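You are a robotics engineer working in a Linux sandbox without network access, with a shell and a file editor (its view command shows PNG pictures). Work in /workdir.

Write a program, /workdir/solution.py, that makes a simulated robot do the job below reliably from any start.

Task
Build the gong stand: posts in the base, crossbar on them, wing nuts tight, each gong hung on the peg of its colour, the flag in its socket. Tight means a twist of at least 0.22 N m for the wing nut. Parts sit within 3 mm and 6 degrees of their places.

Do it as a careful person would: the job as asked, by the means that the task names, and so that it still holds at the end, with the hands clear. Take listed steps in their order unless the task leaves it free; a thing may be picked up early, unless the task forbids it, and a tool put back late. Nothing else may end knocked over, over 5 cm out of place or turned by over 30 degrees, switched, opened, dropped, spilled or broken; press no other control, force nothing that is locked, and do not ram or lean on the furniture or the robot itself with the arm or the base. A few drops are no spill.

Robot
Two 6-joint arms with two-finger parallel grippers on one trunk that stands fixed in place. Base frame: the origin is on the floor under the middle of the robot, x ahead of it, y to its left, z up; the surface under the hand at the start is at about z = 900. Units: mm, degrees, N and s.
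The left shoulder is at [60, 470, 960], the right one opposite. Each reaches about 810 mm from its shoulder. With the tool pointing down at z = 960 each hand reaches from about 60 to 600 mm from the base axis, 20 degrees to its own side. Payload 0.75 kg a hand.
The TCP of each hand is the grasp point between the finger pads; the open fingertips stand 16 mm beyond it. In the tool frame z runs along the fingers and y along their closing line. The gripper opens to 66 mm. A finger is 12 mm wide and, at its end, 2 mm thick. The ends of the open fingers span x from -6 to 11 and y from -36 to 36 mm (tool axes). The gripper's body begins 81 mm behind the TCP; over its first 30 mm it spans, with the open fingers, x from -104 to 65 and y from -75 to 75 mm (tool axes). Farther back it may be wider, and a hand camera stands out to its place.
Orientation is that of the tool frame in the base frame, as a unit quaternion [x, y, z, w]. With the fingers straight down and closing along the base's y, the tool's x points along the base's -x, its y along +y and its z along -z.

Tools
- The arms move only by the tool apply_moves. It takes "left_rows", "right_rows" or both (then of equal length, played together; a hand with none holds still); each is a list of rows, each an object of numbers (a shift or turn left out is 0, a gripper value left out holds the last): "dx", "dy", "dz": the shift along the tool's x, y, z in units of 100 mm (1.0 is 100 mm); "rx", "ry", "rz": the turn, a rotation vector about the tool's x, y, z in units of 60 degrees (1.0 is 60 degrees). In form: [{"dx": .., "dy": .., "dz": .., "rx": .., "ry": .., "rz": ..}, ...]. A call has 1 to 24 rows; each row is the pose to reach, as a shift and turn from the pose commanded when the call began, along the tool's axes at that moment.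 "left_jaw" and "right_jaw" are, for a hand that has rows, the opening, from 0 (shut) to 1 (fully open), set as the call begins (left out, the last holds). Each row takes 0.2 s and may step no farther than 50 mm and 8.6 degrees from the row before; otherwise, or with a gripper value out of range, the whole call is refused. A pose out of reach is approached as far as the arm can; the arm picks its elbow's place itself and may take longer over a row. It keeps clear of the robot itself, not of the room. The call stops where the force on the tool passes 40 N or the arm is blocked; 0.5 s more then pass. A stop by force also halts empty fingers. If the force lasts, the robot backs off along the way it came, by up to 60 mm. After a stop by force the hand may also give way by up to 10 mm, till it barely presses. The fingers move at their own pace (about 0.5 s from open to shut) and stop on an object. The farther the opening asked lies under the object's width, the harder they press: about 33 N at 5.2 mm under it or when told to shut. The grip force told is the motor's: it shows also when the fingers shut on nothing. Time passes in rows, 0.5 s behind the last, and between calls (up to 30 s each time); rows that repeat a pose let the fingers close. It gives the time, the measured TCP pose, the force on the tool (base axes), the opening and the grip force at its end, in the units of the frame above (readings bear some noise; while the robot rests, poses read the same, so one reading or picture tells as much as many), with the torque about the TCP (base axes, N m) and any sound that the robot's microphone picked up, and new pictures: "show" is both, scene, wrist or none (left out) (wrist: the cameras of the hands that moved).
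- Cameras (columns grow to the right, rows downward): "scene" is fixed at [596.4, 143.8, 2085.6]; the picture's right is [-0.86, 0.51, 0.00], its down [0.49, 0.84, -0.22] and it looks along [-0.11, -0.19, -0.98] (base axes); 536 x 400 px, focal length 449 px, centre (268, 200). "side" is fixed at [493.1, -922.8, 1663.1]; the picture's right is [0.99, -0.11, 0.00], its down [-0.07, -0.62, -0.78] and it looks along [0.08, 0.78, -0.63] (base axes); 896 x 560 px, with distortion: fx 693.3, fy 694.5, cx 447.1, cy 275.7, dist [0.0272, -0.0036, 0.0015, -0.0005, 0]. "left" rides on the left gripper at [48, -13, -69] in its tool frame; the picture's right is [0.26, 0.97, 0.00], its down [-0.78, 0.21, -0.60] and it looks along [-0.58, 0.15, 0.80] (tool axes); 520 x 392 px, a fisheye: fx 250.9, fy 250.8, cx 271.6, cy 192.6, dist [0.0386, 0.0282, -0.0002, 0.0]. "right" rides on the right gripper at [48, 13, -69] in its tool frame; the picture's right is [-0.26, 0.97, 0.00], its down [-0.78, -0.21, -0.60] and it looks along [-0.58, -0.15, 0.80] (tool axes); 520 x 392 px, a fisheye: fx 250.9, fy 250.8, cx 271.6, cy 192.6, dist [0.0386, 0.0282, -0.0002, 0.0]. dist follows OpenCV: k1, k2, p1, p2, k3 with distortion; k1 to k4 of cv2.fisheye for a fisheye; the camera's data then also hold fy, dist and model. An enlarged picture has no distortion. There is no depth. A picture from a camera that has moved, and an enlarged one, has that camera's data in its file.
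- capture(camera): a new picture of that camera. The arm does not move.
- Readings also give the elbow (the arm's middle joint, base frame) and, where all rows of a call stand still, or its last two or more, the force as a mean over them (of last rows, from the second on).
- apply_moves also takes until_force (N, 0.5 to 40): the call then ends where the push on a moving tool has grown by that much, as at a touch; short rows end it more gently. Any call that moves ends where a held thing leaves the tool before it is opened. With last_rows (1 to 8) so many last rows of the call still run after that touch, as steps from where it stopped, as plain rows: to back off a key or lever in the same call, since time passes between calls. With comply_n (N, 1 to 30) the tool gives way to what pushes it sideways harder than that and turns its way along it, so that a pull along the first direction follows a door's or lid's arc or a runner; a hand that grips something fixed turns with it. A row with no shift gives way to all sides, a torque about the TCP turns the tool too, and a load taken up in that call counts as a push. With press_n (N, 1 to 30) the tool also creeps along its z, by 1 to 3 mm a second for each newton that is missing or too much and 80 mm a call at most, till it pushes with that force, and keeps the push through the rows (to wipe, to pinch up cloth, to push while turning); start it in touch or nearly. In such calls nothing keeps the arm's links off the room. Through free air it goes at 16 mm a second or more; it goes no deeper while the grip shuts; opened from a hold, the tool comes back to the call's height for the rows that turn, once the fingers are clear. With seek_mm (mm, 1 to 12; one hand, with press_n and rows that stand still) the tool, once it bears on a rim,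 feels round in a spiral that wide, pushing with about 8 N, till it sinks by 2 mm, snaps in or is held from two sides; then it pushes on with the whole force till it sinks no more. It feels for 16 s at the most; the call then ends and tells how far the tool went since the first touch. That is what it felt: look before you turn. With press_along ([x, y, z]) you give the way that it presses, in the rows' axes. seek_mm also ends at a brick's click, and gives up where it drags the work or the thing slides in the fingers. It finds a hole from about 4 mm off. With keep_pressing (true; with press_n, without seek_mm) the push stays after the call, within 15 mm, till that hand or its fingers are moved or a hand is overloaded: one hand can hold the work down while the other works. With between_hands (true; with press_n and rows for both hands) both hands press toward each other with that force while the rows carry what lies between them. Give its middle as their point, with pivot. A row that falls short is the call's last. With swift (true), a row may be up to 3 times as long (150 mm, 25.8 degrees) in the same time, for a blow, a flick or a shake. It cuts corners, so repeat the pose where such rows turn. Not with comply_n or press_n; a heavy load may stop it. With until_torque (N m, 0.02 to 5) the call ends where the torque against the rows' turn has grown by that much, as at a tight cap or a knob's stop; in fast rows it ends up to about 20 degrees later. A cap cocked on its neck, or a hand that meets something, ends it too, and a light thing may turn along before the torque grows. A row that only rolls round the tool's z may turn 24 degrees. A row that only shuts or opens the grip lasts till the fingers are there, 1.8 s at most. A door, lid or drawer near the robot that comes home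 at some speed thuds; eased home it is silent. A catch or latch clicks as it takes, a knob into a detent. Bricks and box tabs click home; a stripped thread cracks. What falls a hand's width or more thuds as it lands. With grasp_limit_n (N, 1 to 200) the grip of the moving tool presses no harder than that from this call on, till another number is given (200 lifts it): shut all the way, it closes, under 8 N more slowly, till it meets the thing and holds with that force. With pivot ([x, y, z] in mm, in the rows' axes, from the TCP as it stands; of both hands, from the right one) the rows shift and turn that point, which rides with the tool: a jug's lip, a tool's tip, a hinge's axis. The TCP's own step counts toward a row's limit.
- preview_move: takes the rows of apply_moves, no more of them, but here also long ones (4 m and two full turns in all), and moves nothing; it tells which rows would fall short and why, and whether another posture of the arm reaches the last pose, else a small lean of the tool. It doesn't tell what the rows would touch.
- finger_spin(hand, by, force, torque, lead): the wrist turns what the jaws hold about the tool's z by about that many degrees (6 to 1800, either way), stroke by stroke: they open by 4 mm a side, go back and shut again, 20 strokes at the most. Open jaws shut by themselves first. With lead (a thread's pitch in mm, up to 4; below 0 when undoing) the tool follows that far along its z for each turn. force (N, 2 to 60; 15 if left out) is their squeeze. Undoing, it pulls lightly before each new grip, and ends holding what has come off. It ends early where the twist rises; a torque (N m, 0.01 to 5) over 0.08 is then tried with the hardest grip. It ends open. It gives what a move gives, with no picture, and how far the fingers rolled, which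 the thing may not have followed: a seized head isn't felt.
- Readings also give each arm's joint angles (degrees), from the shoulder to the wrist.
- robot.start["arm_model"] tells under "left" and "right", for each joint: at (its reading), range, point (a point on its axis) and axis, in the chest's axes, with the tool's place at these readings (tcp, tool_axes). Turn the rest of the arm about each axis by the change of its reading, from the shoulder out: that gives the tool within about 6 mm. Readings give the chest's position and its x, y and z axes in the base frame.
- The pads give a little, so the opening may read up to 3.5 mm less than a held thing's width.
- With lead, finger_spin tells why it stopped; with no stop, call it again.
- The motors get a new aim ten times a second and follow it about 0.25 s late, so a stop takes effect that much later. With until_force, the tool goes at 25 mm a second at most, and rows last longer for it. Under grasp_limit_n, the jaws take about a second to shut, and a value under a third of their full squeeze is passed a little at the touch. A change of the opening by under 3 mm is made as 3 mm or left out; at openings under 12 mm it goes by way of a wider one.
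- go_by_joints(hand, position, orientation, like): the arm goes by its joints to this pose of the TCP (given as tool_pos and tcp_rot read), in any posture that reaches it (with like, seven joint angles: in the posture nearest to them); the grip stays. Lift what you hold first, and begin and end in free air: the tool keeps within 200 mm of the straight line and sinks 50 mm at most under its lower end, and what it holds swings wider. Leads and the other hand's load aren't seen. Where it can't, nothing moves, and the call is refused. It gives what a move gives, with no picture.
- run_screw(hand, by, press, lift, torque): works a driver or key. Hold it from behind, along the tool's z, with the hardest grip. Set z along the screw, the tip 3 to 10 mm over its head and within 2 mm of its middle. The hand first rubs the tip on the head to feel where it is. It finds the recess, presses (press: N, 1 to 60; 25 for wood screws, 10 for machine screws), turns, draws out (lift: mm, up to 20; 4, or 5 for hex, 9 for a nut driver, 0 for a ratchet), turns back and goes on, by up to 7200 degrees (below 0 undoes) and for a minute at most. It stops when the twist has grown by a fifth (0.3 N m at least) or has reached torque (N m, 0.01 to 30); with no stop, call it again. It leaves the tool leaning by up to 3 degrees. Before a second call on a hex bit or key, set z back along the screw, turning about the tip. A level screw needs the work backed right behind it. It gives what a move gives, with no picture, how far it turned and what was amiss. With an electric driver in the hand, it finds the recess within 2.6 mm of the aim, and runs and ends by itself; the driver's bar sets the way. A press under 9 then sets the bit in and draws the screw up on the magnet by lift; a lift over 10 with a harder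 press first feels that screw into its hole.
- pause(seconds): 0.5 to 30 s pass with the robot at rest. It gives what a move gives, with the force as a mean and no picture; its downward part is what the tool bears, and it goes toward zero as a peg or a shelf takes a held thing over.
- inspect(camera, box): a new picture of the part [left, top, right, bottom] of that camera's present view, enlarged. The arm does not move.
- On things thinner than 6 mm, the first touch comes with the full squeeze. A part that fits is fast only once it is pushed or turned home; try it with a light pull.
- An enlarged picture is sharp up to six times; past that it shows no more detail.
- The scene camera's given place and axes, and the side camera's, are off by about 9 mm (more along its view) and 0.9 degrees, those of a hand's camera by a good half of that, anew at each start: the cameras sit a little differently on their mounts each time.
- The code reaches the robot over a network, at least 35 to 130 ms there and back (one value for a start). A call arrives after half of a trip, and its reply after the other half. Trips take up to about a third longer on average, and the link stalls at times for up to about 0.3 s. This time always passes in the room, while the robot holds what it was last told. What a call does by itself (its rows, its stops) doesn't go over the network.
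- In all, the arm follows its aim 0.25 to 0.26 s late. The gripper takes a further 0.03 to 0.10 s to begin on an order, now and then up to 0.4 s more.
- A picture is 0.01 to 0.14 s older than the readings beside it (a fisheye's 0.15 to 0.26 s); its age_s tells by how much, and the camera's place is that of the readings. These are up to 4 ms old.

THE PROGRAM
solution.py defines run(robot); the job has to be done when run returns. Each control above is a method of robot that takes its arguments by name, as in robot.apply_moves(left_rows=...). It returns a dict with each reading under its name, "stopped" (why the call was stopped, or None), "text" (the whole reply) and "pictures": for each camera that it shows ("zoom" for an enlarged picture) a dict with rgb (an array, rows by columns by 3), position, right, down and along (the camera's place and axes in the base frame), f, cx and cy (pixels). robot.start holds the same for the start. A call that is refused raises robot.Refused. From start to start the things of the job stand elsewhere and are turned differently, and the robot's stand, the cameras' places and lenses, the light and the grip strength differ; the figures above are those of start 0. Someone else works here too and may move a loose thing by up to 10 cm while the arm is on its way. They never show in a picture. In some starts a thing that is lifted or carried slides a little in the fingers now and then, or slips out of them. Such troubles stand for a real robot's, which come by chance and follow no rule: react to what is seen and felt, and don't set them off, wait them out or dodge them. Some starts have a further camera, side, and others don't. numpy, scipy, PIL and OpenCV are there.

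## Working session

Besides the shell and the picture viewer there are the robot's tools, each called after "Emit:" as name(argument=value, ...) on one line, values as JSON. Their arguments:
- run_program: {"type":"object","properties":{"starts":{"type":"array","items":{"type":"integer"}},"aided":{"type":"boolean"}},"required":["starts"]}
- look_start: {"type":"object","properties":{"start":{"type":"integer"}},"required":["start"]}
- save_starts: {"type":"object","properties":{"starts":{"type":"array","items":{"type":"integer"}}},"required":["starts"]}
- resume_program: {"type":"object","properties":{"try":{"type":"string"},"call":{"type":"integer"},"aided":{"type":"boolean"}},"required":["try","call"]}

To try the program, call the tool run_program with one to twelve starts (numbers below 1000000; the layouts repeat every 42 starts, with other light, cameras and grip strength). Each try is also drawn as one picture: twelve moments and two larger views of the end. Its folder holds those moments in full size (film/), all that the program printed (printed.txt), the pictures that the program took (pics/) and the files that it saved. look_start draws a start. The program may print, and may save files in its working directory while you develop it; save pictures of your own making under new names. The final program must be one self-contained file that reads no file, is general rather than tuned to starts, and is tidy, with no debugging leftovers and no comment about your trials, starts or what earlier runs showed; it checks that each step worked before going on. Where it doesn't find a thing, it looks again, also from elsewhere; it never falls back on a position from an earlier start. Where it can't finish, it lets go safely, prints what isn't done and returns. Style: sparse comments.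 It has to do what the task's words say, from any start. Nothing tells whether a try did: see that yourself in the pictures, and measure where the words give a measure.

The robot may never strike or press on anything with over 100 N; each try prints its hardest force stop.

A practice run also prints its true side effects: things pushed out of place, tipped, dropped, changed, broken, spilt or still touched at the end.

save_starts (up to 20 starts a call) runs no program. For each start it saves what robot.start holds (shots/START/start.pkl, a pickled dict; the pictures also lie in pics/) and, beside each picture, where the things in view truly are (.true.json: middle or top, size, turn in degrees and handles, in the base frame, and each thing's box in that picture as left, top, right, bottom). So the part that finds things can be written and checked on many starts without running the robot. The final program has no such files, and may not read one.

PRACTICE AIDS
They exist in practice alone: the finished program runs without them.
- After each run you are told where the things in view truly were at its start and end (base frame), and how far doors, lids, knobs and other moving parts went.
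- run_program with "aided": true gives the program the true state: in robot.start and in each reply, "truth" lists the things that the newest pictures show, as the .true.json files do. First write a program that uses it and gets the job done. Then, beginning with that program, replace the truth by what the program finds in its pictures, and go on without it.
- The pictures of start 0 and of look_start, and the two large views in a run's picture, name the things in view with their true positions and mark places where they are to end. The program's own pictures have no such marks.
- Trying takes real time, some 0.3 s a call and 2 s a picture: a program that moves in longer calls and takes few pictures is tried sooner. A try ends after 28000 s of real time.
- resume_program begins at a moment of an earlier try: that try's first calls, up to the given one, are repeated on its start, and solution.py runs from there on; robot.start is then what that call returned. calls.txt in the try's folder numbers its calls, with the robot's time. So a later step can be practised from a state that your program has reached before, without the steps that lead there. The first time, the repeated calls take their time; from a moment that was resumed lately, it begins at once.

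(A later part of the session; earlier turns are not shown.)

```bash
cd /workdir/src; cat s40_arm.py s45_kinds.py s50_scene.py
```

```text
# ---------------------------------------------------------------- moving an arm

DOWN = np.diag([-1.0, 1, -1])
OPEN = 66


def eased(count):
    t = np.arange(1, count + 1) / count
    return t * t * (3 - 2 * t)


def joint_path(a, b, count):
    """A straight way in the joints, save that the wrist stops rolling while it passes through its straight."""
    t = np.r_[0, eased(count)]
    rolled = t
    if a[4] * b[4] < 0:
        rolled = np.r_[0, np.cumsum(np.diff(t) * (np.abs(a[4] + (t[1:] + t[:-1]) / 2 * (b[4] - a[4])) > 10) + 1e-9)]
        rolled /= rolled[-1]
    return (a + np.c_[t, t, t, rolled, t, rolled] * (b - a))[1:]


class Arm:
    def __init__(self, world, name):
        start, beliefs = world.robot.start, world.beliefs
        self.world, self.name, self.side = world, name, 1 if name == "left" else -1
        self.chain = Chain(start["arm_model"][name])
        chest = pose(start["chest position"], Rotation.from_matrix(np.transpose(start["chest axes"])).as_matrix())
        self.stand = chest @ pose(self.chain.shoulder)
        self.foot = Frame(beliefs, self.stand, (6, 6, 3, .6, .6, .6))
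        self.joints = Joints(beliefs, self.chain, self.foot)
        self.tool = Frame(beliefs, np.eye(4), 6 * [.1], self.joints)
        mount = inv(tool_reading(start, name)) @ View(start["pictures"][name]).told
        self.camera = Frame(beliefs, mount, (5, 5, 6, .4, .4, .4), self.tool)
        self.take_readings(start)
        self.aim, self.way, self.bias = self.q, np.zeros(6), np.zeros(6)
        self.held = self.grip = None

    @property
    def q(self):
        return self.joints.read

    @property
    def W(self):
        return self.tool.W

    def take_readings(self, reply):
        chain, name = self.chain, self.name
        angles = np.array(reply[name + "_joint angles"])[chain.USED] * chain.sign + chain.zero
        q = chain.nearest(inv(self.stand) @ tool_reading(reply, name), angles)
        change = np.abs(q - self.q).sum()
        keep = np.exp(-change / 150)
        self.tool.T = twist(keep * untwist(self.tool.T, 0 * Z), 0 * Z)
        self.tool.fade(keep)
        self.joints.read = q
        self.joints.nudge(0)
        self.tool.loosen(np.sqrt(1.003 + .04 * min(change, 3) - keep ** 2) * np.array([.4, .4, .4, .15, .15, .15]))
        self.width = reply[name + "_width"]
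        self.wrench = np.r_[reply[name + "_wrist_force"], reply[name + "_wrist_torque"]]

    def solve(self, W):
        """Joint readings in both wrist postures for true tool poses, and how well the arm is placed there."""
        both, spare = self.chain.solve(inv(self.foot.W) @ W @ inv(self.tool.T))
        both = both - self.joints.offset
        room = np.minimum(both - self.chain.low, self.chain.high - both).min(-1)
        return both, np.minimum.reduce(np.broadcast_arrays(
            room - 4, np.abs(both[..., 4]) - 14, spare[..., None] - 7, self.fold_gap(both)))

    def nearest(self, W, like):
        offset = self.joints.offset
        return self.chain.nearest(inv(self.foot.W) @ W @ inv(self.tool.T), like + offset) - offset

    def fold_gap(self, q):
        """The gap between the hand's outer parts and its own forearm."""
        back = -(turns(2, -q[..., 5]) @ turns(1, -q[..., 4]))[..., 2]
        parts = np.array([(-85, 0, 85), (0, 62, 110), (0, -62, 110)])
        along = np.maximum(back @ parts.T, 0)
        return (np.sqrt((parts ** 2).sum(1) - along ** 2) - (62, 50, 50)).min(-1)

    def poses(self, q):
        """True poses of the tool and of the forearm."""
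        elbow, _, axes, T = self.chain.links(q + self.joints.offset)
        forearm = T.copy()
        forearm[..., :3, :3], forearm[..., :3, 3] = axes, elbow
        return self.foot.W @ T @ self.tool.T, self.foot.W @ forearm

    def boxes(self, q=None, width=None):
        tool, forearm = self.poses(self.q if q is None else q)
        return placed_boxes(hand_boxes(self.width if width is None else width), tool) + placed_boxes(FOREARM, forearm)

    def gaps(self, q, boxes, width, load=None):
        tool, forearm = self.poses(q)
        gaps = np.minimum(hand_cloud(round(width)).gaps(tool, boxes), FOREARM_CLOUD.gaps(forearm, boxes))
        return gaps if load is None else np.minimum(gaps, load[0].gaps(tool @ load[1], boxes))

    def lag(self, q, way):
        """How far the aim has to lie from the joints, against their sag and friction."""
        (axes, points), (_, wrist, _, T) = self.chain.axes(q), self.chain.links(q)
        near, far = ((np.cross(p - points, -Z) * axes).sum(1) / 1000 for p in (wrist, T[:3, 3]))
        sag = near * (0, 1.7, 1.5, 0, 0, 0) + far * (0, .5, .7, 1, .5, 0)
        return way * np.array([.2, .08 + .55 * abs(sag[1]), .3, .1, .1, .15]) - sag + self.bias

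    def send(self, aims, jaw=None, **how):
        """Plays rows to these joint aims; tells why it stopped, if it did."""
        if jaw is not None:
            how[self.name + "_jaw"] = float(np.clip(jaw / OPEN, 0, 1))
        todo, stride = list(aims), 3 if how.get("swift") else 1
        while todo:
            rows, origin, last = [], inv(self.chain.tool(self.aim)), np.eye(4)
            while todo and len(rows) < 24:
                T = origin @ self.chain.tool(todo[0])
                step = inv(last) @ T
                if norm(step[:3, 3]) > 48 * stride or norm(rotvec(step[:3, :3])) > 8.3 * stride:
                    todo.insert(0, (self.aim + todo[0]) / 2)
                    continue
                values = np.r_[T[:3, 3] / 100, rotvec(T[:3, :3]) / 60]
                rows.append(dict(zip(("dx", "dy", "dz", "rx", "ry", "rz"), values.tolist())))
                self.aim, last = todo.pop(0), T
            reply = self.world.act("apply_moves", **{self.name + "_rows": rows}, **how)
            if reply["stopped"]:
                self.aim = self.q
            if self.held and self.width < self.grip.width - 4:
                raise Slipped(self)
            if reply["stopped"]:
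                return reply["stopped"]
        return None

    def play(self, path, touching=False, **how):
        """Follows joint readings, one a row. In free air it learns from what it misses by."""
        aims, last = [], self.q
        for q in path:
            self.way, last = np.clip(self.way + (q - last) / .15, -1, 1), q
            aims.append(q + self.lag(q, self.way))
        stopped = self.send(aims, **how)
        miss = path[-1] - self.q
        if not touching and not stopped and np.abs(miss).max() < 2.5:
            self.bias = np.clip(self.bias + .5 * miss, -1.2, 1.2)
        return stopped

    def path_through(self, poses, like=None):
        path = [self.q if like is None else like]
        for W in poses:
            path.append(self.nearest(W, path[-1]))
        path = np.array(path)
        if ((path[1:] < self.chain.low + 1).any() or (path[1:] > self.chain.high - 1).any()
                or path[1:, 2].min() < 9 or np.abs(np.diff(path, axis=0)).max() > 30):
            raise Trouble("the way is out of the %s arm's reach" % self.name)
        return path[1:]

    def line(self, W, step=12.0, start=None, **how):
        start = self.W if start is None else start
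        d = untwist(W @ inv(start), start[:3, 3])
        count = int(max(norm(d[:3]) / step, 2.5 * norm(d[3:]) / step)) + 2
        return self.play(self.path_through([between(start, W, t) for t in eased(count)]), **how)

    def settle(self, W, within=.6, point=(0, 0, 0), loose=None, tries=8):
        """Corrects till a point of the tool is where the pose puts it; along the loose way less is asked."""
        for _ in range(tries):
            miss = at(W, point) - at(self.W, point)
            if loose is not None:
                miss -= .7 * loose * (miss @ loose)
            if norm(miss) < within and norm(rotvec(W[:3, :3] @ self.W[:3, :3].T)) < .8:
                return True
            self.line(W)
        return False

    def set_jaw(self, opening, **how):
        self.send([self.aim] * 4, opening, **how)

    def route(self, goal):
        """Joint postures to pass through, found by trying by-ways."""
        boxes = self.world.boxes(self)
        load = self.held and (self.held.kind.cloud, inv(self.W) @ self.held.W)
        ends = self.gaps(np.array([self.q, goal]), boxes, self.width, load)
        inland = -np.inf if load is None else min(30, *self.world.inland(self.poses(np.array([self.q, goal]))[0][:, :3, 3]))

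        def free(a, b, astray):
            if a[4] * b[4] < 0 and np.abs(b - a)[[3, 5]].max() > 6 * (abs(a[4] - b[4]) - 20):
                return False
            path = joint_path(a, b, int(np.abs(b - a) @ (1, 1, .8, .4, .4, .3) / 1.4) + 3)
            tips = self.poses(path)[0][:, :3, 3]
            need = np.minimum.reduce([np.full(len(path), 12.0)] + [
                gap - 1.5 + .12 * np.abs(path - end) @ (6, 6, 5, 2, 2, 1) for gap, end in zip(ends, (self.q, goal))])
            if load and self.world.inland(tips).min() < inland - astray:
                return False
            return bool(tips[:, 0].min() > min(170, self.W[0, 3] - 5) and self.fold_gap(path).min() > -4
                        and (self.gaps(path, boxes, self.width, load) > need).all())

        if free(self.q, goal, 15):
            return [goal]
        trees = [[self.q]], [[goal]]
        for attempt in range(400):
            via = self.q + RNG.choice([0, .5, 1, RNG.random()]) * (goal - self.q)
            via += min(.3 + attempt / 30, 3) * (RNG.normal(size=6) * (10, 7, 9, 12, 12, 12) - (0, 10, 4, 0, 0, 0))
            via = np.clip(via, np.maximum(self.chain.low + 5, (-120, -60, 20, -180, -180, -180)), self.chain.high - 5)
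            if abs(via[4]) < 15 or self.gaps(via, boxes, self.width, load)[0] < 12:
                continue
            found = []
            for tree in trees:
                ways = sorted(tree[1:], key=lambda way: norm(way[-1] - via))[:2]
                found.append(next((way + [via] for way in tree[:1] + ways if free(way[-1], via, 15 + attempt / 2)), None))
                tree += [found[-1]] if found[-1] else []
            if all(found):
                return found[0][1:] + found[1][-2::-1]
        raise Trouble("no free way for the %s arm" % self.name)

    def travel(self, goal):
        path = [self.q]
        for via in self.route(goal):
            size = np.abs(via - path[-1])
            pace = 5 if self.held else 7
            path += list(joint_path(path[-1], via, int(max(size[:3].sum() * 1.3, size[3:].sum() * .9) / pace) + 3))
        stopped = self.play(path[1:])
        if stopped or np.abs(self.q - goal).max() > 5:
            raise Trouble("the %s arm was held up: %s" % (self.name, stopped or (self.q - goal).round()))

    def go_by_joints(self, q):
        aim = q + self.lag(q, 0)
        T = self.stand @ self.chain.tool(aim)
        self.world.act("go_by_joints", hand=self.name, position=T[:3, 3].tolist(),
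                       orientation=Rotation.from_matrix(T[:3, :3]).as_quat().tolist(),
                       like=np.insert((aim - self.chain.zero) * self.chain.sign, 2, 0).tolist())
        self.aim = aim
# ---------------------------------------------------------------- kinds of things and their grips

Grip = collections.namedtuple("Grip", "T width cost")


def grips_about(point, closing, ahead, width, leans, cost=0.0, depth=11.0):
    """Tool poses that pinch a point, from the way ahead leaned about the closing line."""
    grips = []
    for lean, flip in itertools.product(leans, (1, -1)):
        R = frame(rot(closing, lean) @ ahead, flip * closing)
        grips.append(Grip(pose(point - R @ (4.5, 0, depth), R), width, cost))
    return grips


class Kind:
    """Its looks, its room, its grips and the ways it can rest, each as a turn about its x axis."""

    def __init__(self, shape, boxes, grips=(), rests=(0,), paint="odd"):
        self.shape, self.boxes, self.paint = shape, boxes, paint
        self.points = skin(boxes, 6 if max(half.max() for _, half in boxes) < 80 else 10)
        self.cloud = Cloud(self.points, 0)
        self.centre = (self.points.min(0) + self.points.max(0)) / 2
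        self.grips = [g for g in grips if hand_cloud(round(g.width + 5)).gaps(g.T, boxes)[0] > 0]
        self.size = norm(np.ptp(self.points, axis=0))
        turned = [pose(-R @ self.centre, R) for R in turns(0, np.array(rests))]
        self.rests = [shifted(T, -Z * at(T, self.points)[:, 2].min()) for T in turned]


def post_kind():
    grips = []
    for closing in (X, Y):
        for z, cost in ((45, 4), (65, 0), (85, 1), (102, 3)):
            grips += grips_about(z * Z, closing, -Z, 16, range(-135, 136, 15), cost, 9)
    return Kind(post_shape(), [box((-8, 8), (-8, 8), (0, 112)), box((-3, 3), (-3, 3), (112, 138))], grips,
                (90, 0))


def bar_kind():
    boxes, grips = [box((-150, 150), (-9, 9), (0, 14)), box((-8, 8), (-8, 8), (14, 27.5))], []
    for x in PEGS:
        boxes += [box((x - 6.5, x + 6.5), (-20, -9), (.5, 13.5)), box((x - 4, x + 4), (-35, -20), (3, 11))]
    for x in (8, -33.5, 47):
        grips += grips_about(np.array([x, 0, 7.5]), Y, -Z, 18, range(-40, 41, 10), abs(x) / 8, 12.5)
    for x in (-33.5, 19, 47):
        for ahead in (Y, -Y):
            grips += grips_about(np.array([x, 0, 7]), Z, ahead, 14, range(-45, 46, 15), abs(x) / 8, 10)
    return Kind(bar_shape(), boxes, grips, (0, -90))


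def nut_kind():
    boxes = [box((-8.5, 8.5), (-8.5, 8.5), (0, 12)), box((-17.5, 17.5), (-2, 2), (6, 22.5))]
    return Kind(nut_shape(), boxes, grips_about(18 * Z, X, -Z, 35, range(-120, 121, 15), 0, 10), (90, 0, 180))


def gong_kind(colour):
    w = GONG_WIDTH[colour]
    top = w + 33
    boxes = [box((-w / 2, w / 2), (-2, 2), (0, w)), box((-10, 10), (-2, 2), (w, top))]
    grips = (grips_about((top - 9) * Z, X, -Z, 20, range(-90, 91, 15), 0)
             + grips_about((top - 9) * Z, X, -Z, 20, (-90, -75, -60, -45, 45, 60, 75, 90), 30, 15)
             + grips_about(w / 2 * Z, X, -Z, w, [*range(-135, -59, 15), *range(60, 136, 15)], 1))
    return Kind(gong_shape(colour), boxes, grips, (90,))


def flag_kind():
    boxes = [box((-6, 6), (-6, 6), (0, 44)), box((-2, 2), (-2, 2), (44, 75)), box((2, 20), (-1, 1), (50, 75)),
             box((20, 36), (-1, 1), (56, 68))]
    grips = []
    for turn in range(0, 180, 15):
        grips += grips_about(32 * Z, rot(Z, turn) @ X, -Z, 12, range(-105, 106, 15))
    return Kind(flag_shape(), boxes, grips, (90, -90))


def base_kind():
    boxes = [box((-150, 150), (-40, 40), (0, 8))] + [box((x - 14, x + 14), (-14, 14), (8, 34)) for x in (-SPAN, SPAN)]
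    return Kind(base_shape(), boxes, paint="dark")


def holder_kind(sx, sy, sz):
    return Kind(holder_shape(sx, sy, sz), [box((-sx / 2, sx / 2), (-sy / 2, sy / 2), (0, sz))], paint="wood")


class Thing(Frame):
    def __init__(self, beliefs, name, kind):
        super().__init__(beliefs, pose(R=rot(Z, -90)), 6 * [0])
        self.name, self.kind, self.found, self.mounted = name, kind, False, False

    @property
    def centre(self):
        return at(self.W, self.kind.centre)

    @property
    def boxes(self):
        return placed_boxes(self.kind.boxes, self.W)
# ---------------------------------------------------------------- the robot's room and its cameras

def solid_shape(boxes):
    s = Shape()
    for T, half in boxes:
        s.solid(at(T, box_points(*zip(-half, half))))
    return s


HAND_SHAPE, FOREARM_SHAPE = solid_shape(HAND), solid_shape(FOREARM)
OWN_HAND_SHAPE = solid_shape(HAND[:4])


class World:
    def __init__(self, robot):
        self.robot, self.beliefs = robot, Beliefs()
        self.left, self.right = self.arms = Arm(self, "left"), Arm(self, "right")
        self.whole = {name: View(picture) for name, picture in robot.start["pictures"].items()}
        self.cameras = {"scene": Frame(self.beliefs, self.whole["scene"].told, (7, 7, 12, .6, .6, .6)),
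                        "left": self.left.camera, "right": self.right.camera}
        self.table, self.clutter, self.things, self.rim, self.pegs, self.tight = 900.0, [], [], None, {}, []
        post, nut = post_kind(), nut_kind()
        self.base, self.bar, self.flag = (self.add(*row) for row in (
            ("base", base_kind()), ("crossbar", bar_kind()), ("flag", flag_kind())))
        self.gong_holder = self.add("gong holder", holder_kind(180, 130, 16))
        self.post_holder = self.add("post holder", holder_kind(150, 45, 24))
        self.posts, self.nuts = [self.add("post", post) for _ in "ab"], [self.add("wing nut", nut) for _ in "ab"]
        self.gongs = {colour: self.add(colour + " gong", gong_kind(colour)) for colour in COLOURS}

    def add(self, name, kind):
        self.things.append(Thing(self.beliefs, name, kind))
        return self.things[-1]

    def other(self, arm):
        return self.right if arm is self.left else self.left

    def act(self, control, **arguments):
        try:
            reply = getattr(self.robot, control)(**arguments)
        except self.robot.Refused as why:
            raise Trouble("%s was refused: %s" % (control, why))
        for arm in self.arms:
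            arm.take_readings(reply)
        return reply

    def rest_on_table(self, thing):
        """Takes in that a thing lies in the nearest of its resting poses."""
        W, centre = thing.W, thing.centre
        rest = max(thing.kind.rests, key=lambda T: T[2, :3] @ W[2, :3])
        spot = flat_pose(*centre[:2], self.table, yaw_of(W[:3, 0]))
        firm = thing.kind.size > 150
        self.beliefs.tell(Marker(thing, inv(rest)), None, spot,
                          (99, 99, .1, .05, .05, 99) if firm else (99, 99, .5, 3, 5, 99))

    def inland(self, points):
        """How far points lie from the bench's edge."""
        return -(points[..., :2] @ self.rim[:, :2].T + self.rim[:, 2]).max(-1)

    def jostle(self):
        """After a touch the stand may have shifted, and what isn't tight yet may have wobbled."""
        self.base.loosen((.4, .4, 0, 0, 0, .15))
        play = .2 if len(self.tight) == 2 else 1
        for post in self.posts:
            if post.mounted:
                post.loosen(play * np.array([.1, .1, .1, .5, .3, .3]))
        if self.bar.mounted:
            self.bar.loosen(play * np.array([.7, 1.2, .2, 1.5, .1, .3]))

    def fixed_boxes(self, without=()):
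        """The table, the arms' feet, the clutter and all things that are in no hand."""
        boxes = [box((-500, 1500), (-1500, 1500), (self.table - 500, self.table))] + self.clutter
        boxes += [box((-90, 90), (-90, 90), (-100, 50), arm.stand) for arm in self.arms]
        for thing in self.things:
            if thing.found and thing not in without and not any(thing is arm.held for arm in self.arms):
                boxes += thing.boxes
        return boxes

    def boxes(self, arm, without=()):
        other = self.other(arm)
        boxes = self.fixed_boxes(without) + other.boxes()
        return boxes + other.held.boxes if other.held and other.held not in (arm.held, *without) else boxes

    def screens(self, camera, without=None):
        """All that may hide something from a camera."""
        placed = [(thing.kind.shape, thing.W) for thing in self.things if thing.found and thing is not without]
        for arm in self.arms:
            tool, forearm = arm.poses(arm.q)
            if without is not arm.tool:
                placed += fingers_at(tool, arm.width)
            placed += [(OWN_HAND_SHAPE, tool)] if camera == arm.name else [(HAND_SHAPE, tool), (FOREARM_SHAPE, forearm)]
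        return placed

    def blank(self, camera):
        """The camera's whole view as it stands now, to project with."""
        view = copy.copy(self.whole[camera])
        view.T = self.cameras[camera].W
        return view

    def picture(self, camera, points=None, margin=10.0):
        """A new picture, enlarged round the points; None where they are out of sight."""
        view = self.blank(camera)
        if points is None:
            return View(self.robot.capture(camera=camera)["pictures"][camera], view.T)
        uv = view.pixels(points)
        seen = view.inside(uv) & ((points - view.T[:3, 3]) @ view.T[:3, 2] > 20)
        if not seen.any():
            return None
        size = np.array([view.width, view.height])
        shape = np.ones(2) if view.dist is not None else size / size[0]
        half = (np.ptp(uv[seen], axis=0) / 2 + margin * view.scale(points[seen].mean(0))) / shape
        if view.dist is not None and half.max() > 150:
            return self.picture(camera)
        half = np.clip(half.max(), size[0] / 12, (size / shape).min() / 2 - 1) * shape
        middle = np.clip((uv[seen].min(0) + uv[seen].max(0)) / 2, half, size - half - 1)
        reply = self.robot.inspect(camera=camera, box=np.r_[middle - half, middle + half].round(1).tolist())
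        return View(reply["pictures"]["zoom"], view.T)

    def observe(self, view, camera, thing, placed=None, slack=(1.0, 1.0), least=.55):
        """Fits a thing in a picture and learns from it: True, False where it isn't there, None if out of sight."""
        eye = self.cameras[camera]
        view.T, others = eye.W, self.screens(camera, thing)
        placed = placed or [(thing.kind.shape, thing.W)]
        line = Outline(view, placed, others, 0 * Z)
        if line.weight.sum() < 14:
            return None
        pivot = line.points.mean(0)
        extra = np.repeat(slack, 3)
        fit = Fit(view, placed, 1.5 * self.beliefs.spread(thing, eye, pivot) + np.diag(extra ** 2), pivot, others)
        self.note(view, camera, thing, placed, others, fit)
        if fit.quality < least:
            return False
        rows, values = fit.measurement(view)
        if not self.beliefs.learn(thing, eye, pivot, rows, values, np.eye(len(rows)), 25):
            thing.loosen(1.5 * extra if isinstance(thing, Thing) else 6 * [.3], pose(pivot))
            return self.beliefs.learn(thing, eye, pivot, rows, values, np.eye(len(rows)), 40)
        return True

    def note(self, *_):
        pass

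    def look(self, camera, things, points=None, margin=10.0, **how):
        if points is None:
            points = np.vstack([at(thing.W, thing.kind.points) for thing in things])
        view = self.picture(camera, points, margin)
        return [view and self.observe(view, camera, thing, **how) for thing in things]

    def sight(self, thing, cameras):
        """Whether one of the cameras finds a thing near where it is believed, searching ever wider."""
        for slack in ((1, 1), (3, 4), (6, 8)):
            if any([self.look(camera, [thing], margin=10 + slack[0], slack=slack)[0] for camera in cameras]):
                return True
        return False

    def report(self, *_):
        pass

    def see_fingers(self, arm, camera):
        view = self.picture(camera, at(arm.W, box_points((0, 10), (-45, 45), (-20, 16))), 5)
        return view and self.observe(view, camera, arm.tool, fingers_at(arm.W, arm.width), (.3, .1))
```

```bash
cd /workdir/src; cat s55_survey.py s60_handle.py
```

```text
# ---------------------------------------------------------------- finding things from above

AREA = (150, 820), (-660, 600)


def top_view(world, camera):
    """The bench at a pixel to the millimetre, pieced together from enlarged pictures and turned to look straight down."""
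    (x0, x1), (y0, y1) = AREA
    whole = world.picture(camera)
    x, y = np.meshgrid(np.arange(x0, x1), np.arange(y1, y0, -1))
    ground = np.dstack([x, y, np.full(x.shape, world.table)])
    uv = whole.pixels(ground)
    coarse, known = whole.sample(uv), whole.inside(uv, 0)
    total, weights = .01 * coarse, np.full(x.shape + (1,), .01, np.float32)
    size = np.array([whole.width, whole.height])
    tile = size * np.clip(whole.scale(ground.mean((0, 1))) * .85, 1 / 6, 1)
    low, high = uv[known].min(0), uv[known].max(0)
    corners = [np.linspace(a, max(a, b - t), int((b - a) / (.93 * t)) + 1) for a, b, t in zip(low, high, tile)]
    for corner in itertools.product(*corners) if camera == "scene" else ():
        corner = np.minimum(corner, size - tile - 1)
        if ((uv > corner) & (uv < corner + tile)).all(-1)[:, 50:-70].sum() < 2000:
            continue
        reply = world.robot.inspect(camera=camera, box=np.r_[corner, corner + tile].round(1).tolist())
        view = View(reply["pictures"]["zoom"], whole.T)
        spot = view.pixels(ground)
        weight = np.clip(np.minimum(spot, (view.width, view.height) - spot - 1).min(-1), 0, 30)[..., None]
        fine, shown = view.sample(spot, view.rgb.astype(np.float32)), weight[..., 0] > 0
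        total += weight * fine * np.median((coarse[shown] + 1) / (fine[shown] + 1), 0)
        weights += weight
    eye = whole.T[:3, 3]
    return View(dict(rgb=np.clip(total / weights, 1, 255) * known[..., None], f=eye[2] - world.table, position=eye,
                     cx=eye[0] - x0 + .5, cy=y1 - eye[1] + .5, right=X, down=-Y, along=-Z))


def disc(width):
    return cv2.getStructuringElement(cv2.MORPH_ELLIPSE, (width, width))


def painted(size, hulls):
    mask = np.zeros(size, np.uint8)
    for uv in hulls:
        cv2.fillConvexPoly(mask, cv2.convexHull(np.clip(uv, -5000, 5000).round().astype(np.int32)), 1)
    return mask


class Survey:
    """What stands out from the bench's own colour in a view from above."""

    def __init__(self, world, camera="scene"):
        self.world, self.camera, self.picture = world, camera, top_view(world, camera)
        self.mount = inv(world.cameras[camera].W) @ self.picture.T
        image = self.picture.image + 1
        steep = np.linalg.norm([cv2.Sobel(np.log(image + 20), cv2.CV_32F, *d, scale=1 / 8) for d in ((1, 0), (0, 1))],
                               axis=0).max(2)
        grey = image.mean(2)
        plain = (cv2.blur(steep, (7, 7)) < .008) & (grey > .75 * np.percentile(grey[grey > 1.5], 90))
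        v, u = np.indices(grey.shape) / 500
        terms = np.dstack([u ** i * v ** j for i in range(3) for j in range(3 - i)])
        ratio = image / np.median(image[plain], 0)
        for slack in (.15, .1, .06):
            bare = plain & (np.abs(ratio - 1).max(2) < slack)
            few = bare[::5, ::5]
            ratio = image / np.maximum(terms @ np.linalg.lstsq(terms[::5, ::5][few], image[::5, ::5][few], None)[0], 30)
        self.ratio, level = ratio, ratio.mean(2)
        bare = cv2.morphologyEx(bare.astype(np.uint8), cv2.MORPH_OPEN, np.ones((21, 21)))
        self.bench = painted(grey.shape, [np.argwhere(bare)[:, ::-1]]) if bare.any() else bare
        self.paints = {"odd": np.max([np.abs(level - 1) / .2 - .9, np.ptp(ratio, axis=2) / level / .07 - .7,
                                      steep / .03 - .5], 0),
                       "dark": (.65 - ratio.max(2)) / .15,
                       "wood": (ratio[..., 0] - ratio[..., 2]) / level / .2 - 1}

    @property
    def view(self):
        self.picture.T = self.world.cameras[self.camera].W @ self.mount
        return self.picture

    def ground(self, uv, height=0.0):
        """The spot on the bench under what a pixel shows at that height."""
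        view, table = self.view, self.world.table
        eye, ray = view.T[:3, 3], view.T[:3, :3] @ np.r_[(uv - view.centre) / view.focal, 1]
        return np.r_[(eye + ray * (table + height - eye[2]) / ray[2])[:2], table]

    def covered(self, placed):
        return painted(self.bench.shape, [self.view.pixels(at(T, hull)) for shape, T in placed for hull in shape.hulls])

    def guesses(self, thing, others):
        """Resting poses whose silhouette matches a patch of the thing's paint, the best first."""
        kind = thing.kind
        cell, step = int(np.clip(kind.size / 60, 2, 4)), int(np.clip(900 / kind.size, 3, 15))
        like = np.clip(self.paints[kind.paint], 0, 1) * self.bench
        like = np.where(cv2.dilate(self.covered(others), disc(5)), .25, like).astype(np.float32)
        like = cv2.resize(like, None, fx=1 / cell, fy=1 / cell, interpolation=cv2.INTER_AREA)
        poses, half = [pose(R=rot(Z, a)) @ rest for rest in kind.rests for a in range(0, 360, step)], kind.size / 2 + 16
        scores = []
        for T in poses:
            body = painted(2 * [2 * int(half / cell) + 1],
                           [at(T, hull)[:, :2] * (1, -1) / cell + int(half / cell) for hull in kind.shape.hulls])
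            rim = cv2.dilate(body, disc(2 * (13 // cell) + 1)) - cv2.dilate(body, disc(2 * (4 // cell) + 1))
            scores.append(cv2.filter2D(like, -1, body / body.sum() - rim / rim.sum(), borderType=cv2.BORDER_CONSTANT))
        scores = np.array(scores)
        best = scores.max(0)
        peaks = np.argwhere((best >= cv2.dilate(best, disc(15))) & (best > max(.25, .5 * best.max())))
        shifts = box_points(*2 * [range(-6, 7, 2)], [0], [0], [0], [-step / 3, 0, step / 3])
        found = []
        for v, u in sorted(peaks, key=lambda p: -best[tuple(p)])[:6]:
            near = scores[:, max(v - 2, 0):v + 3, max(u - 2, 0):u + 3].reshape(len(poses), -1).max(1)
            for k in np.argsort(-near)[:40]:
                if near[k] < best[v, u] - .2:
                    break
                spot = self.ground((np.array([u, v]) + .5) * cell - .5, at(poses[k], kind.centre)[2])
                W = shifted(poses[k], spot)
                line = Outline(self.view, [(kind.shape, W)], others, spot)
                if line.weight.sum() > 14:
                    marks = line.scores(shifts, 2)
                    found.append((marks.max() + near[k] / 2, twist(shifts[marks.argmax()], spot) @ W))
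        distinct = []
        for _, W in sorted(found, key=lambda row: -row[0]):
            if all(np.abs(untwist(W @ inv(V), V[:3, 3])).max() > 12 for V in distinct):
                distinct.append(W)
        return distinct

    def fit(self, thing, W, others, sigmas=(3, 3, 6, 1, 1, 4)):
        pivot = at(W, thing.kind.centre)
        fit = Fit(self.view, [(thing.kind.shape, W)], np.diag(np.square(sigmas)), pivot, others)
        return fit.quality, twist(fit.d, pivot) @ W

    def find(self, thing):
        """Looks for a thing lying on the bench, and believes it where a closer picture agrees."""
        world, before = self.world, thing.W
        riders = [other for other in world.things if other.found and other.rides_on(thing)]
        for rider in riders:
            rider.found = False
        others = world.screens(self.camera)
        fits = [self.fit(thing, W, others) for W in self.guesses(thing, others)[:6]]
        for rider in riders:
            rider.found = rider is not thing
        for quality, W in sorted(fits, key=lambda row: -row[0])[:3]:
            twins = [other for other in world.things if other.found and other.kind is thing.kind]
            if quality < .45 or thing.found or any(norm(at(W, thing.kind.centre) - twin.centre) < 14 for twin in twins):
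                continue
            if thing.kind.paint != "odd" and W[:3, 0] @ before[:3, 0] < 0:
                W = W @ pose(R=rot(Z, 180))
            thing.put(W, (2, 2, 6, 1, 1, 2), world.cameras[self.camera], pose(at(W, thing.kind.centre)))
            thing.attach(None)
            world.rest_on_table(thing)
            thing.found = bool(world.look(self.camera, [thing])[0])
        if thing.found:
            world.clutter = [b for b in world.clutter if b[1].max() > 35 or thing.kind.cloud.gaps(thing.W, [b])[0] > 0]
        return thing.found

    def match_colours(self, patches):
        """The colour of each of six patches, given as solids, no colour twice."""
        seen = [self.ratio[painted(self.bench.shape, [self.view.pixels(points)]) > 0] for points in patches]
        hues = unit(TINTS)
        misses = [np.percentile(np.linalg.norm(unit(pixels)[:, None] - hues, axis=2), 20, axis=0) for pixels in seen]
        return [COLOURS[k] for k in linear_sum_assignment(np.square(misses))[1]]

    def outline(self):
        rim = cv2.convexHull(cv2.findNonZero(self.bench))[:, 0]
        return half_spaces(np.array([self.ground(uv)[:2] for uv in rim]))

    def clutter(self):
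        """Boxes round all else on the bench; their heights can't be seen, so what is broad counts as tall."""
        world, cell = self.world, 12
        own = cv2.dilate(self.covered(world.screens(self.camera)), disc(25))
        odd = ((self.paints["odd"] > .6) & (own == 0) & (cv2.erode(self.bench, disc(9)) > 0)).astype(np.uint8)
        odd = cv2.morphologyEx(cv2.morphologyEx(odd, cv2.MORPH_CLOSE, disc(9)), cv2.MORPH_OPEN, disc(5))
        boxes = []
        broad = cv2.morphologyEx(odd, cv2.MORPH_OPEN, disc(91))
        for mask, height, strip in ((odd, 62, 2 * cell), (cv2.dilate(broad, disc(21)), 170, 4 * cell)):
            for top in range(0, len(mask), strip):
                ends = np.flatnonzero(np.diff(np.r_[0, mask[top:top + strip].any(0), 0]))
                for left, right in ends.reshape(-1, 2):
                    rows = top + np.flatnonzero(mask[top:top + strip, left:right].any(1))
                    a, b = self.ground((left, rows[-1])), self.ground((right, rows[0]))
                    boxes.append(box((a[0], b[0]), (a[1] - .5, b[1] + .5), (world.table, world.table + height)))
        return boxes
# ---------------------------------------------------------------- looking, picking and passing

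Hold = collections.namedtuple("Hold", "cost arm grip q W")
PLAY = 12


def backed(W, distance):
    return W @ pose((0, 0, -distance))


def joint_cost(a, b):
    return np.abs(a - b) @ (1, 1, 1, .5, .5, .3) / 100


def park(arm):
    q = np.array([25.0 * arm.side, -14, 96, 0, 95, 0])
    if np.abs(arm.q - q).max() > 4:
        arm.travel(q)


def go(arm, q):
    """Travels there; the other arm makes room if it has to."""
    other = arm.world.other(arm)
    load = arm.held and (arm.held.kind.cloud, inv(arm.W) @ arm.held.W)
    if not other.held and arm.gaps(q, other.boxes(), arm.width, load)[0] < 14:
        park(other)
    try:
        arm.travel(q)
    except Trouble:
        if other.held:
            raise
        park(other)
        arm.travel(q)


def vantage(arm, points, distances, cost_of, keep_off=(), count=4000):
    """A posture from which the arm's camera sees the points; cost_of rates ways from them to the camera and joints."""
    world, point = arm.world, points.mean(0)
    ways = unit(RNG.normal(size=(count, 3)) + unit(arm.stand[:3, 3] + 400 * Z - point))
    sight = unit(np.array([-.2, .06 * arm.side, 1]) + RNG.normal(size=(count, 3)) * .08)
    spin = RNG.normal(size=(count, 3))
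    bases = [np.stack([z, unit(np.cross(z, y)), unit(np.cross(z, np.cross(z, y)))], -1)
             for z, y in ((-ways, spin), (sight, Y))]
    W = np.tile(np.eye(4), (count, 1, 1))
    W[:, :3, :3] = bases[0] @ bases[1].swapaxes(1, 2)
    eyes = point + ways * RNG.uniform(*distances, (count, 1))
    W[:, :3, 3] = eyes - W[:, :3, :3] @ arm.camera.T[:3, 3]
    both, margin = arm.solve(W)
    k, branch = np.nonzero((margin > 3) & (W[:, 0, 3, None] > 190))
    q = both[k, branch]
    cost = cost_of(ways[k], q) + joint_cost(q, arm.q)
    boxes, screens = world.boxes(arm) + list(keep_off), world.screens(arm.name)
    load = arm.held and (arm.held.kind.cloud, inv(arm.W) @ arm.held.W)
    screens = [(shape, T) for shape, T in screens if norm(T[:3, 3] - arm.W[:3, 3]) > 40]
    order = np.argsort(cost)[:300]
    best, least = None, np.inf
    for i in order[arm.gaps(q[order], boxes, arm.width, load) > 14][:25]:
        hidden = np.any([shape.hides(at(inv(T), eyes[k[i]]), at(inv(T), points), -1) for shape, T in screens], 0)
        if cost[i] + 10 * hidden.mean() < least:
            best, least = q[i], cost[i] + 10 * hidden.mean()
    if best is None:
        raise Trouble("no place for the %s camera" % arm.name)
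    return best


def calibrate(arm, marks):
    """Learns how the camera sits and how the joints' zeros are off, from views of things that stand still."""
    world, visited = arm.world, []
    for mark in marks:
        def cost_of(ways, q):
            fresh = [np.linalg.norm((q - seen) * (1, 1, 1, 1, 1, .4), axis=1) for seen in visited]
            return 30 * np.maximum(.6 - ways[:, 2], 0) - np.min(fresh + [np.full(len(q), 100)], 0) / 20

        go(arm, vantage(arm, mark[None], (200, 300), cost_of))
        visited.append(arm.q)
        if len(visited) <= 2:
            world.see_fingers(arm, arm.name)
        view = world.picture(arm.name)
        for thing in (world.base, world.bar, world.gong_holder, world.post_holder):
            world.observe(view, arm.name, thing)


def holds(arm, W, way, grips, boxes, play):
    """The grips with which an arm can have a thing at a pose, move it along the way, and come or go empty."""
    if not grips:
        return []
    tools = W @ np.array([grip.T for grip in grips])
    moved = tools.copy()
    moved[:, :3, 3] += way
    both, margin = arm.solve(np.stack([tools, backed(tools, 40), moved], 1))
    margin = np.minimum(margin.min(1), 40 - np.ptp(both, axis=1).max(-1))
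    found = []
    for width in {grip.width for grip in grips}:
        i, branch = np.nonzero((margin > 0) & np.array([grip.width == width for grip in grips])[:, None])
        q = both[i, :, branch]
        gap = np.minimum.reduce([arm.gaps(q[:, k], boxes, width + (play if k < 2 else 0)) for k in range(3)]
                                + [arm.gaps(.7 * q[:, 0] + .3 * q[:, 1], boxes, width + play)])
        cost = 12 / (1 + margin[i, branch] / 4) + 14 / (1 + np.maximum(gap, 0)) + joint_cost(q[:, 0], arm.q) / 2
        found += [Hold(c + grips[k].cost, arm, grips[k], j, W) for c, k, j, g in zip(cost, i, q[:, 0], gap) if g > .5]
    return found


def can_share(kind, a, b):
    """Whether two hands can hold a thing at once, the second coming in and the first going off."""
    if a.T[:3, 2] @ b.T[:3, 2] > .3:
        return False
    return (hand_cloud(round(b.width + PLAY)).gaps([backed(b.T, d) for d in (0, 20, 45)],
                                                   placed_boxes(hand_boxes(a.width), a.T)).min() > 1.5
            and hand_cloud(round(a.width + PLAY)).gaps([backed(a.T, d) for d in (0, 20, 45)],
                                                       placed_boxes(hand_boxes(b.width), b.T)).min() > 1.5)


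def meeting(thing, giver, given, taker, taken, boxes, count=600):
    """Joints of both arms for passing a thing low over the bench, or None."""
    world = giver.world
    across = unit(given.T[:3, 2] - taken.T[:3, 2])
    R = (Rotation.from_rotvec(RNG.normal(size=(count, 3)) * .45).as_matrix() @ frame(-giver.side * Y, X)
         @ turns(2, RNG.uniform(0, 360, count)) @ frame(across, RNG.normal(size=3)).T)
    spot = world.base.centre + RNG.uniform((-170, -130, 60), (10, 130, 290), (count, 3))
    W = np.tile(np.eye(4), (count, 1, 1))
    W[:, :3, :3], W[:, :3, 3] = R, spot - R @ thing.kind.centre
    cost, joints = (spot[:, 2] - world.table) / 60 + np.maximum(80 - world.inland(spot), 0) / 15, []
    for arm, grip in ((giver, given), (taker, taken)):
        both, margin = arm.solve(np.stack([W @ grip.T, backed(W @ grip.T, 60)], 1))
        margin = np.minimum(margin.min(1), 40 - np.ptp(both, axis=1).max(-1))
        costs = np.where(margin > 2, 12 / (1 + np.abs(margin) / 4) + joint_cost(both[:, 0], arm.q) / 2, np.inf)
        cost = cost + costs.min(1)
        joints.append(both[np.arange(count), :, costs.argmin(1)])
    order = np.argsort(cost)[:min(80, np.isfinite(cost).sum())]
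    order = order[thing.kind.cloud.gaps(W[order], boxes) > 14]
    for arm, grip, q in ((giver, given, joints[0]), (taker, taken, joints[1])):
        for k in (0, 1):
            order = order[arm.gaps(q[order, k], boxes, grip.width + PLAY) > 12]
    return (joints[0][order[0], 0], joints[1][order[0], 0]) if len(order) else None


def free_spots(world, thing, boxes, count=500):
    """Poses in which a thing could lie on the bench with room round it, the roomiest first."""
    spots = world.base.centre + RNG.uniform((-200, -300, 0), (60, 300, 0), (count, 3))
    poses = np.array([flat_pose(x, y, world.table + 1, RNG.uniform(0, 360)) @ thing.kind.rests[0] for x, y, _ in spots])
    room = np.min([box_distance(at(inv(T), spots), half) for T, half in boxes[1:]] + [world.inland(spots) - 15], 0)
    order = np.argsort(-np.minimum(room, 70))
    order = order[world.inland(spots[order]) > 25]
    return poses[order[thing.kind.cloud.gaps(poses[order], boxes[1:]) > 8]]


def plan(world, thing, goals, way, lift, suits):
    """The hold of a thing where it is now, and the next: at a goal, in the other hand or on a free spot."""
    boxes, kind = world.fixed_boxes([thing]), thing.kind
    holder = next((arm for arm in world.arms if arm.held is thing), None)
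    if holder:
        firsts = [Hold(0.0, holder, Grip(inv(thing.W) @ holder.W, holder.grip.width, 0.0), holder.q, thing.W)]
    else:
        firsts = [h for arm in world.arms for h in holds(arm, thing.W, lift, kind.grips, boxes, PLAY)]
    lasts = []
    for arm, goal in itertools.product(world.arms, goals):
        grips = kind.grips + ([firsts[0].grip] if arm is holder else [])
        lasts += [h._replace(cost=h.cost + suits(h)) for h in holds(arm, goal, way, grips, boxes, 6)]
    starts, ends = ({(h.arm, id(h.grip)): h for h in sorted(group, key=lambda h: -h.cost)} for group in (firsts, lasts))
    chains = [(a.cost + ends[key].cost - a.grip.cost, a, ends[key]) for key, a in starts.items() if key in ends]
    chains += [(a.cost + b.cost + 25, a, b) for a in starts.values() for b in ends.values()
               if a.arm is not b.arm and a.grip.T[:3, 2] @ b.grip.T[:3, 2] < .3]
    for _, a, b in sorted(chains, key=lambda chain: chain[0])[:1500 if kind.size > 50 else None]:
        if a.arm is b.arm:
            return a, b
        if kind.size > 50 and can_share(kind, a.grip, b.grip) and meeting(thing, a.arm, a.grip, b.arm, b.grip, boxes):
            return a, b
    starts, ends = (sorted(group.values(), key=lambda h: h.cost) for group in (starts, ends))
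    for a, b in sorted(itertools.product(starts[:8], ends[:8]), key=lambda pair: pair[0].cost + pair[1].cost):
        helper = world.other(a.arm)
        for grip in kind.grips if a.arm is b.arm and kind.size > 50 else ():
            if (grip.cost < 20 and can_share(kind, a.grip, grip) and can_share(kind, grip, b.grip)
                    and meeting(thing, a.arm, a.grip, helper, grip, boxes)
                    and meeting(thing, helper, grip, b.arm, b.grip, boxes)):
                return a, Hold(0.0, helper, grip, None, None)
    relays = []
    for W in free_spots(world, thing, boxes)[:60] if starts and ends else ():
        downs, ups = ([h for arm in world.arms for h in holds(arm, W, 30 * Z, [h.grip for h in group if h.arm is arm],
                                                              boxes, PLAY)] for group in (starts, ends))
        relays += [(down.cost + first.cost + min(h.cost for h in ups), first, down) for down in downs for first in starts
                   if ups and first.arm is down.arm and first.grip is down.grip]
    if relays:
        return min(relays, key=lambda relay: relay[0])[1:]
    raise Trouble("no grip brings the %s to its place" % thing.name)


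def close_on(arm, thing, grip):
    """Comes the last way in, shuts the fingers and checks that the thing is between them."""
    world = arm.world
    arm.line(backed(thing.W @ grip.T, 22))
    arm.settle(backed(thing.W @ grip.T, 22), 1.5)
    if world.look(arm.name, [thing])[0] is False:
        arm.line(backed(arm.W, 30))
        raise Lost(thing)
    W = thing.W @ grip.T
    arm.line(W, 6)
    arm.settle(W, .9, tries=4)
    arm.set_jaw(0)
    if not -5 < arm.width - grip.width < 2.5:
        arm.set_jaw(grip.width + PLAY)
        arm.line(backed(arm.W, 40))
        raise Lost(thing)
    arm.grip = grip._replace(width=arm.width)


def reach_for(hold, thing):
    arm, grip = hold.arm, hold.grip
    arm.set_jaw(grip.width + PLAY)
    go(arm, arm.nearest(backed(thing.W @ grip.T, 40), hold.q))
    if not any(arm.world.look(arm.name, [thing], slack=(2, 3))):
        raise Lost(thing)
    close_on(arm, thing, grip)


def take_over(arm, thing):
    """From now on the thing rides in this hand, centred between its pads."""
    pinch = arm.W @ pose((4.5, 0, 10))
    thing.attach(arm.tool)
    thing.loosen((.4, 1, .4, 2, 1.5, 2), pinch)
    rest = arm.W @ inv(arm.grip.T)
    arm.world.beliefs.tell(Marker(thing, inv(rest) @ pinch), arm.tool, pinch, (9, .3, 9, 2.5, 30, 2.5))
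    arm.held, thing.mounted = thing, False


def pick(hold, thing, lift):
    arm, support = hold.arm, thing.parent
    reach_for(hold, thing)
    take_over(arm, thing)
    arm.line(shifted(arm.W, lift), 6, touching=True)
    if support:
        support.loosen((1, 1, 0, 0, 0, .7))
    check_held(arm)


def check_held(arm):
    """Measures anew how the thing sits in the fingers, as it may have slid."""
    world, thing = arm.world, arm.held
    for slide in (1.5, 4, 8):
        thing.loosen(slide * np.array([1, .05, 1, .3, 2, .3]), arm.W @ pose((4.5, 0, 10)))
        if world.look(arm.name, [thing])[0] is not False:
            return
    if not world.look("scene", [thing])[0]:
        raise Slipped(arm)


def let_go(arm, clear=45):
    thing, arm.held = arm.held, None
    if thing.parent is arm.tool:
        thing.attach(None)
    arm.set_jaw(arm.width + 10)
    arm.line(backed(arm.W, clear))


def put_down(hold):
    arm = hold.arm
    thing, world = arm.held, arm.world
    go(arm, arm.nearest(shifted(hold.W, 30 * Z) @ inv(thing.W) @ arm.W, hold.q))
    check_held(arm)
    W = hold.W @ inv(thing.W) @ arm.W
    arm.line(W, 6)
    arm.settle(W, 1.2, tries=3)
    let_go(arm)
    thing.loosen((2, 2, 2, 4, 4, 4), pose(thing.centre))
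    world.rest_on_table(thing)
    if not world.look(arm.name, [thing])[0]:
        raise Lost(thing)


def pass_to(taker, grip, thing):
    world = taker.world
    giver = world.other(taker)
    given = giver.grip._replace(T=inv(thing.W) @ giver.W)
    joints = meeting(thing, giver, given, taker, grip, world.fixed_boxes(), 3000)
    if not joints:
        raise Trouble("no room to pass the %s" % thing.name)
    if taker.gaps(taker.q, giver.boxes(joints[0]), taker.width)[0] < 14:
        park(taker)
    go(giver, joints[0])
    check_held(giver)
    taker.set_jaw(grip.width + PLAY)
    taker.travel(taker.nearest(backed(thing.W @ grip.T, 60), joints[1]))
    world.look(taker.name, [thing], slack=(2, 2))
    try:
        close_on(taker, thing, grip)
    except Lost:
        raise Trouble("the %s hand missed the %s" % (taker.name, thing.name))
    take_over(taker, thing)
    let_go(giver, 55)
    check_held(taker)


def bring(world, thing, goals, way, lift, suits=lambda hold: 0):
    """Gets a thing into a hand that can put it at one of the goals; returns that hold."""
    for _ in range(7):
        now, then = plan(world, thing, goals, way, lift, suits)
        if now.arm.held is not thing:
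            pick(now, thing, lift)
        elif then.arm is not now.arm:
            pass_to(then.arm, then.grip, thing)
        elif any(then.W is goal for goal in goals):
            return then
        else:
            put_down(then)
    raise Trouble("the %s can't be brought to its place" % thing.name)
```

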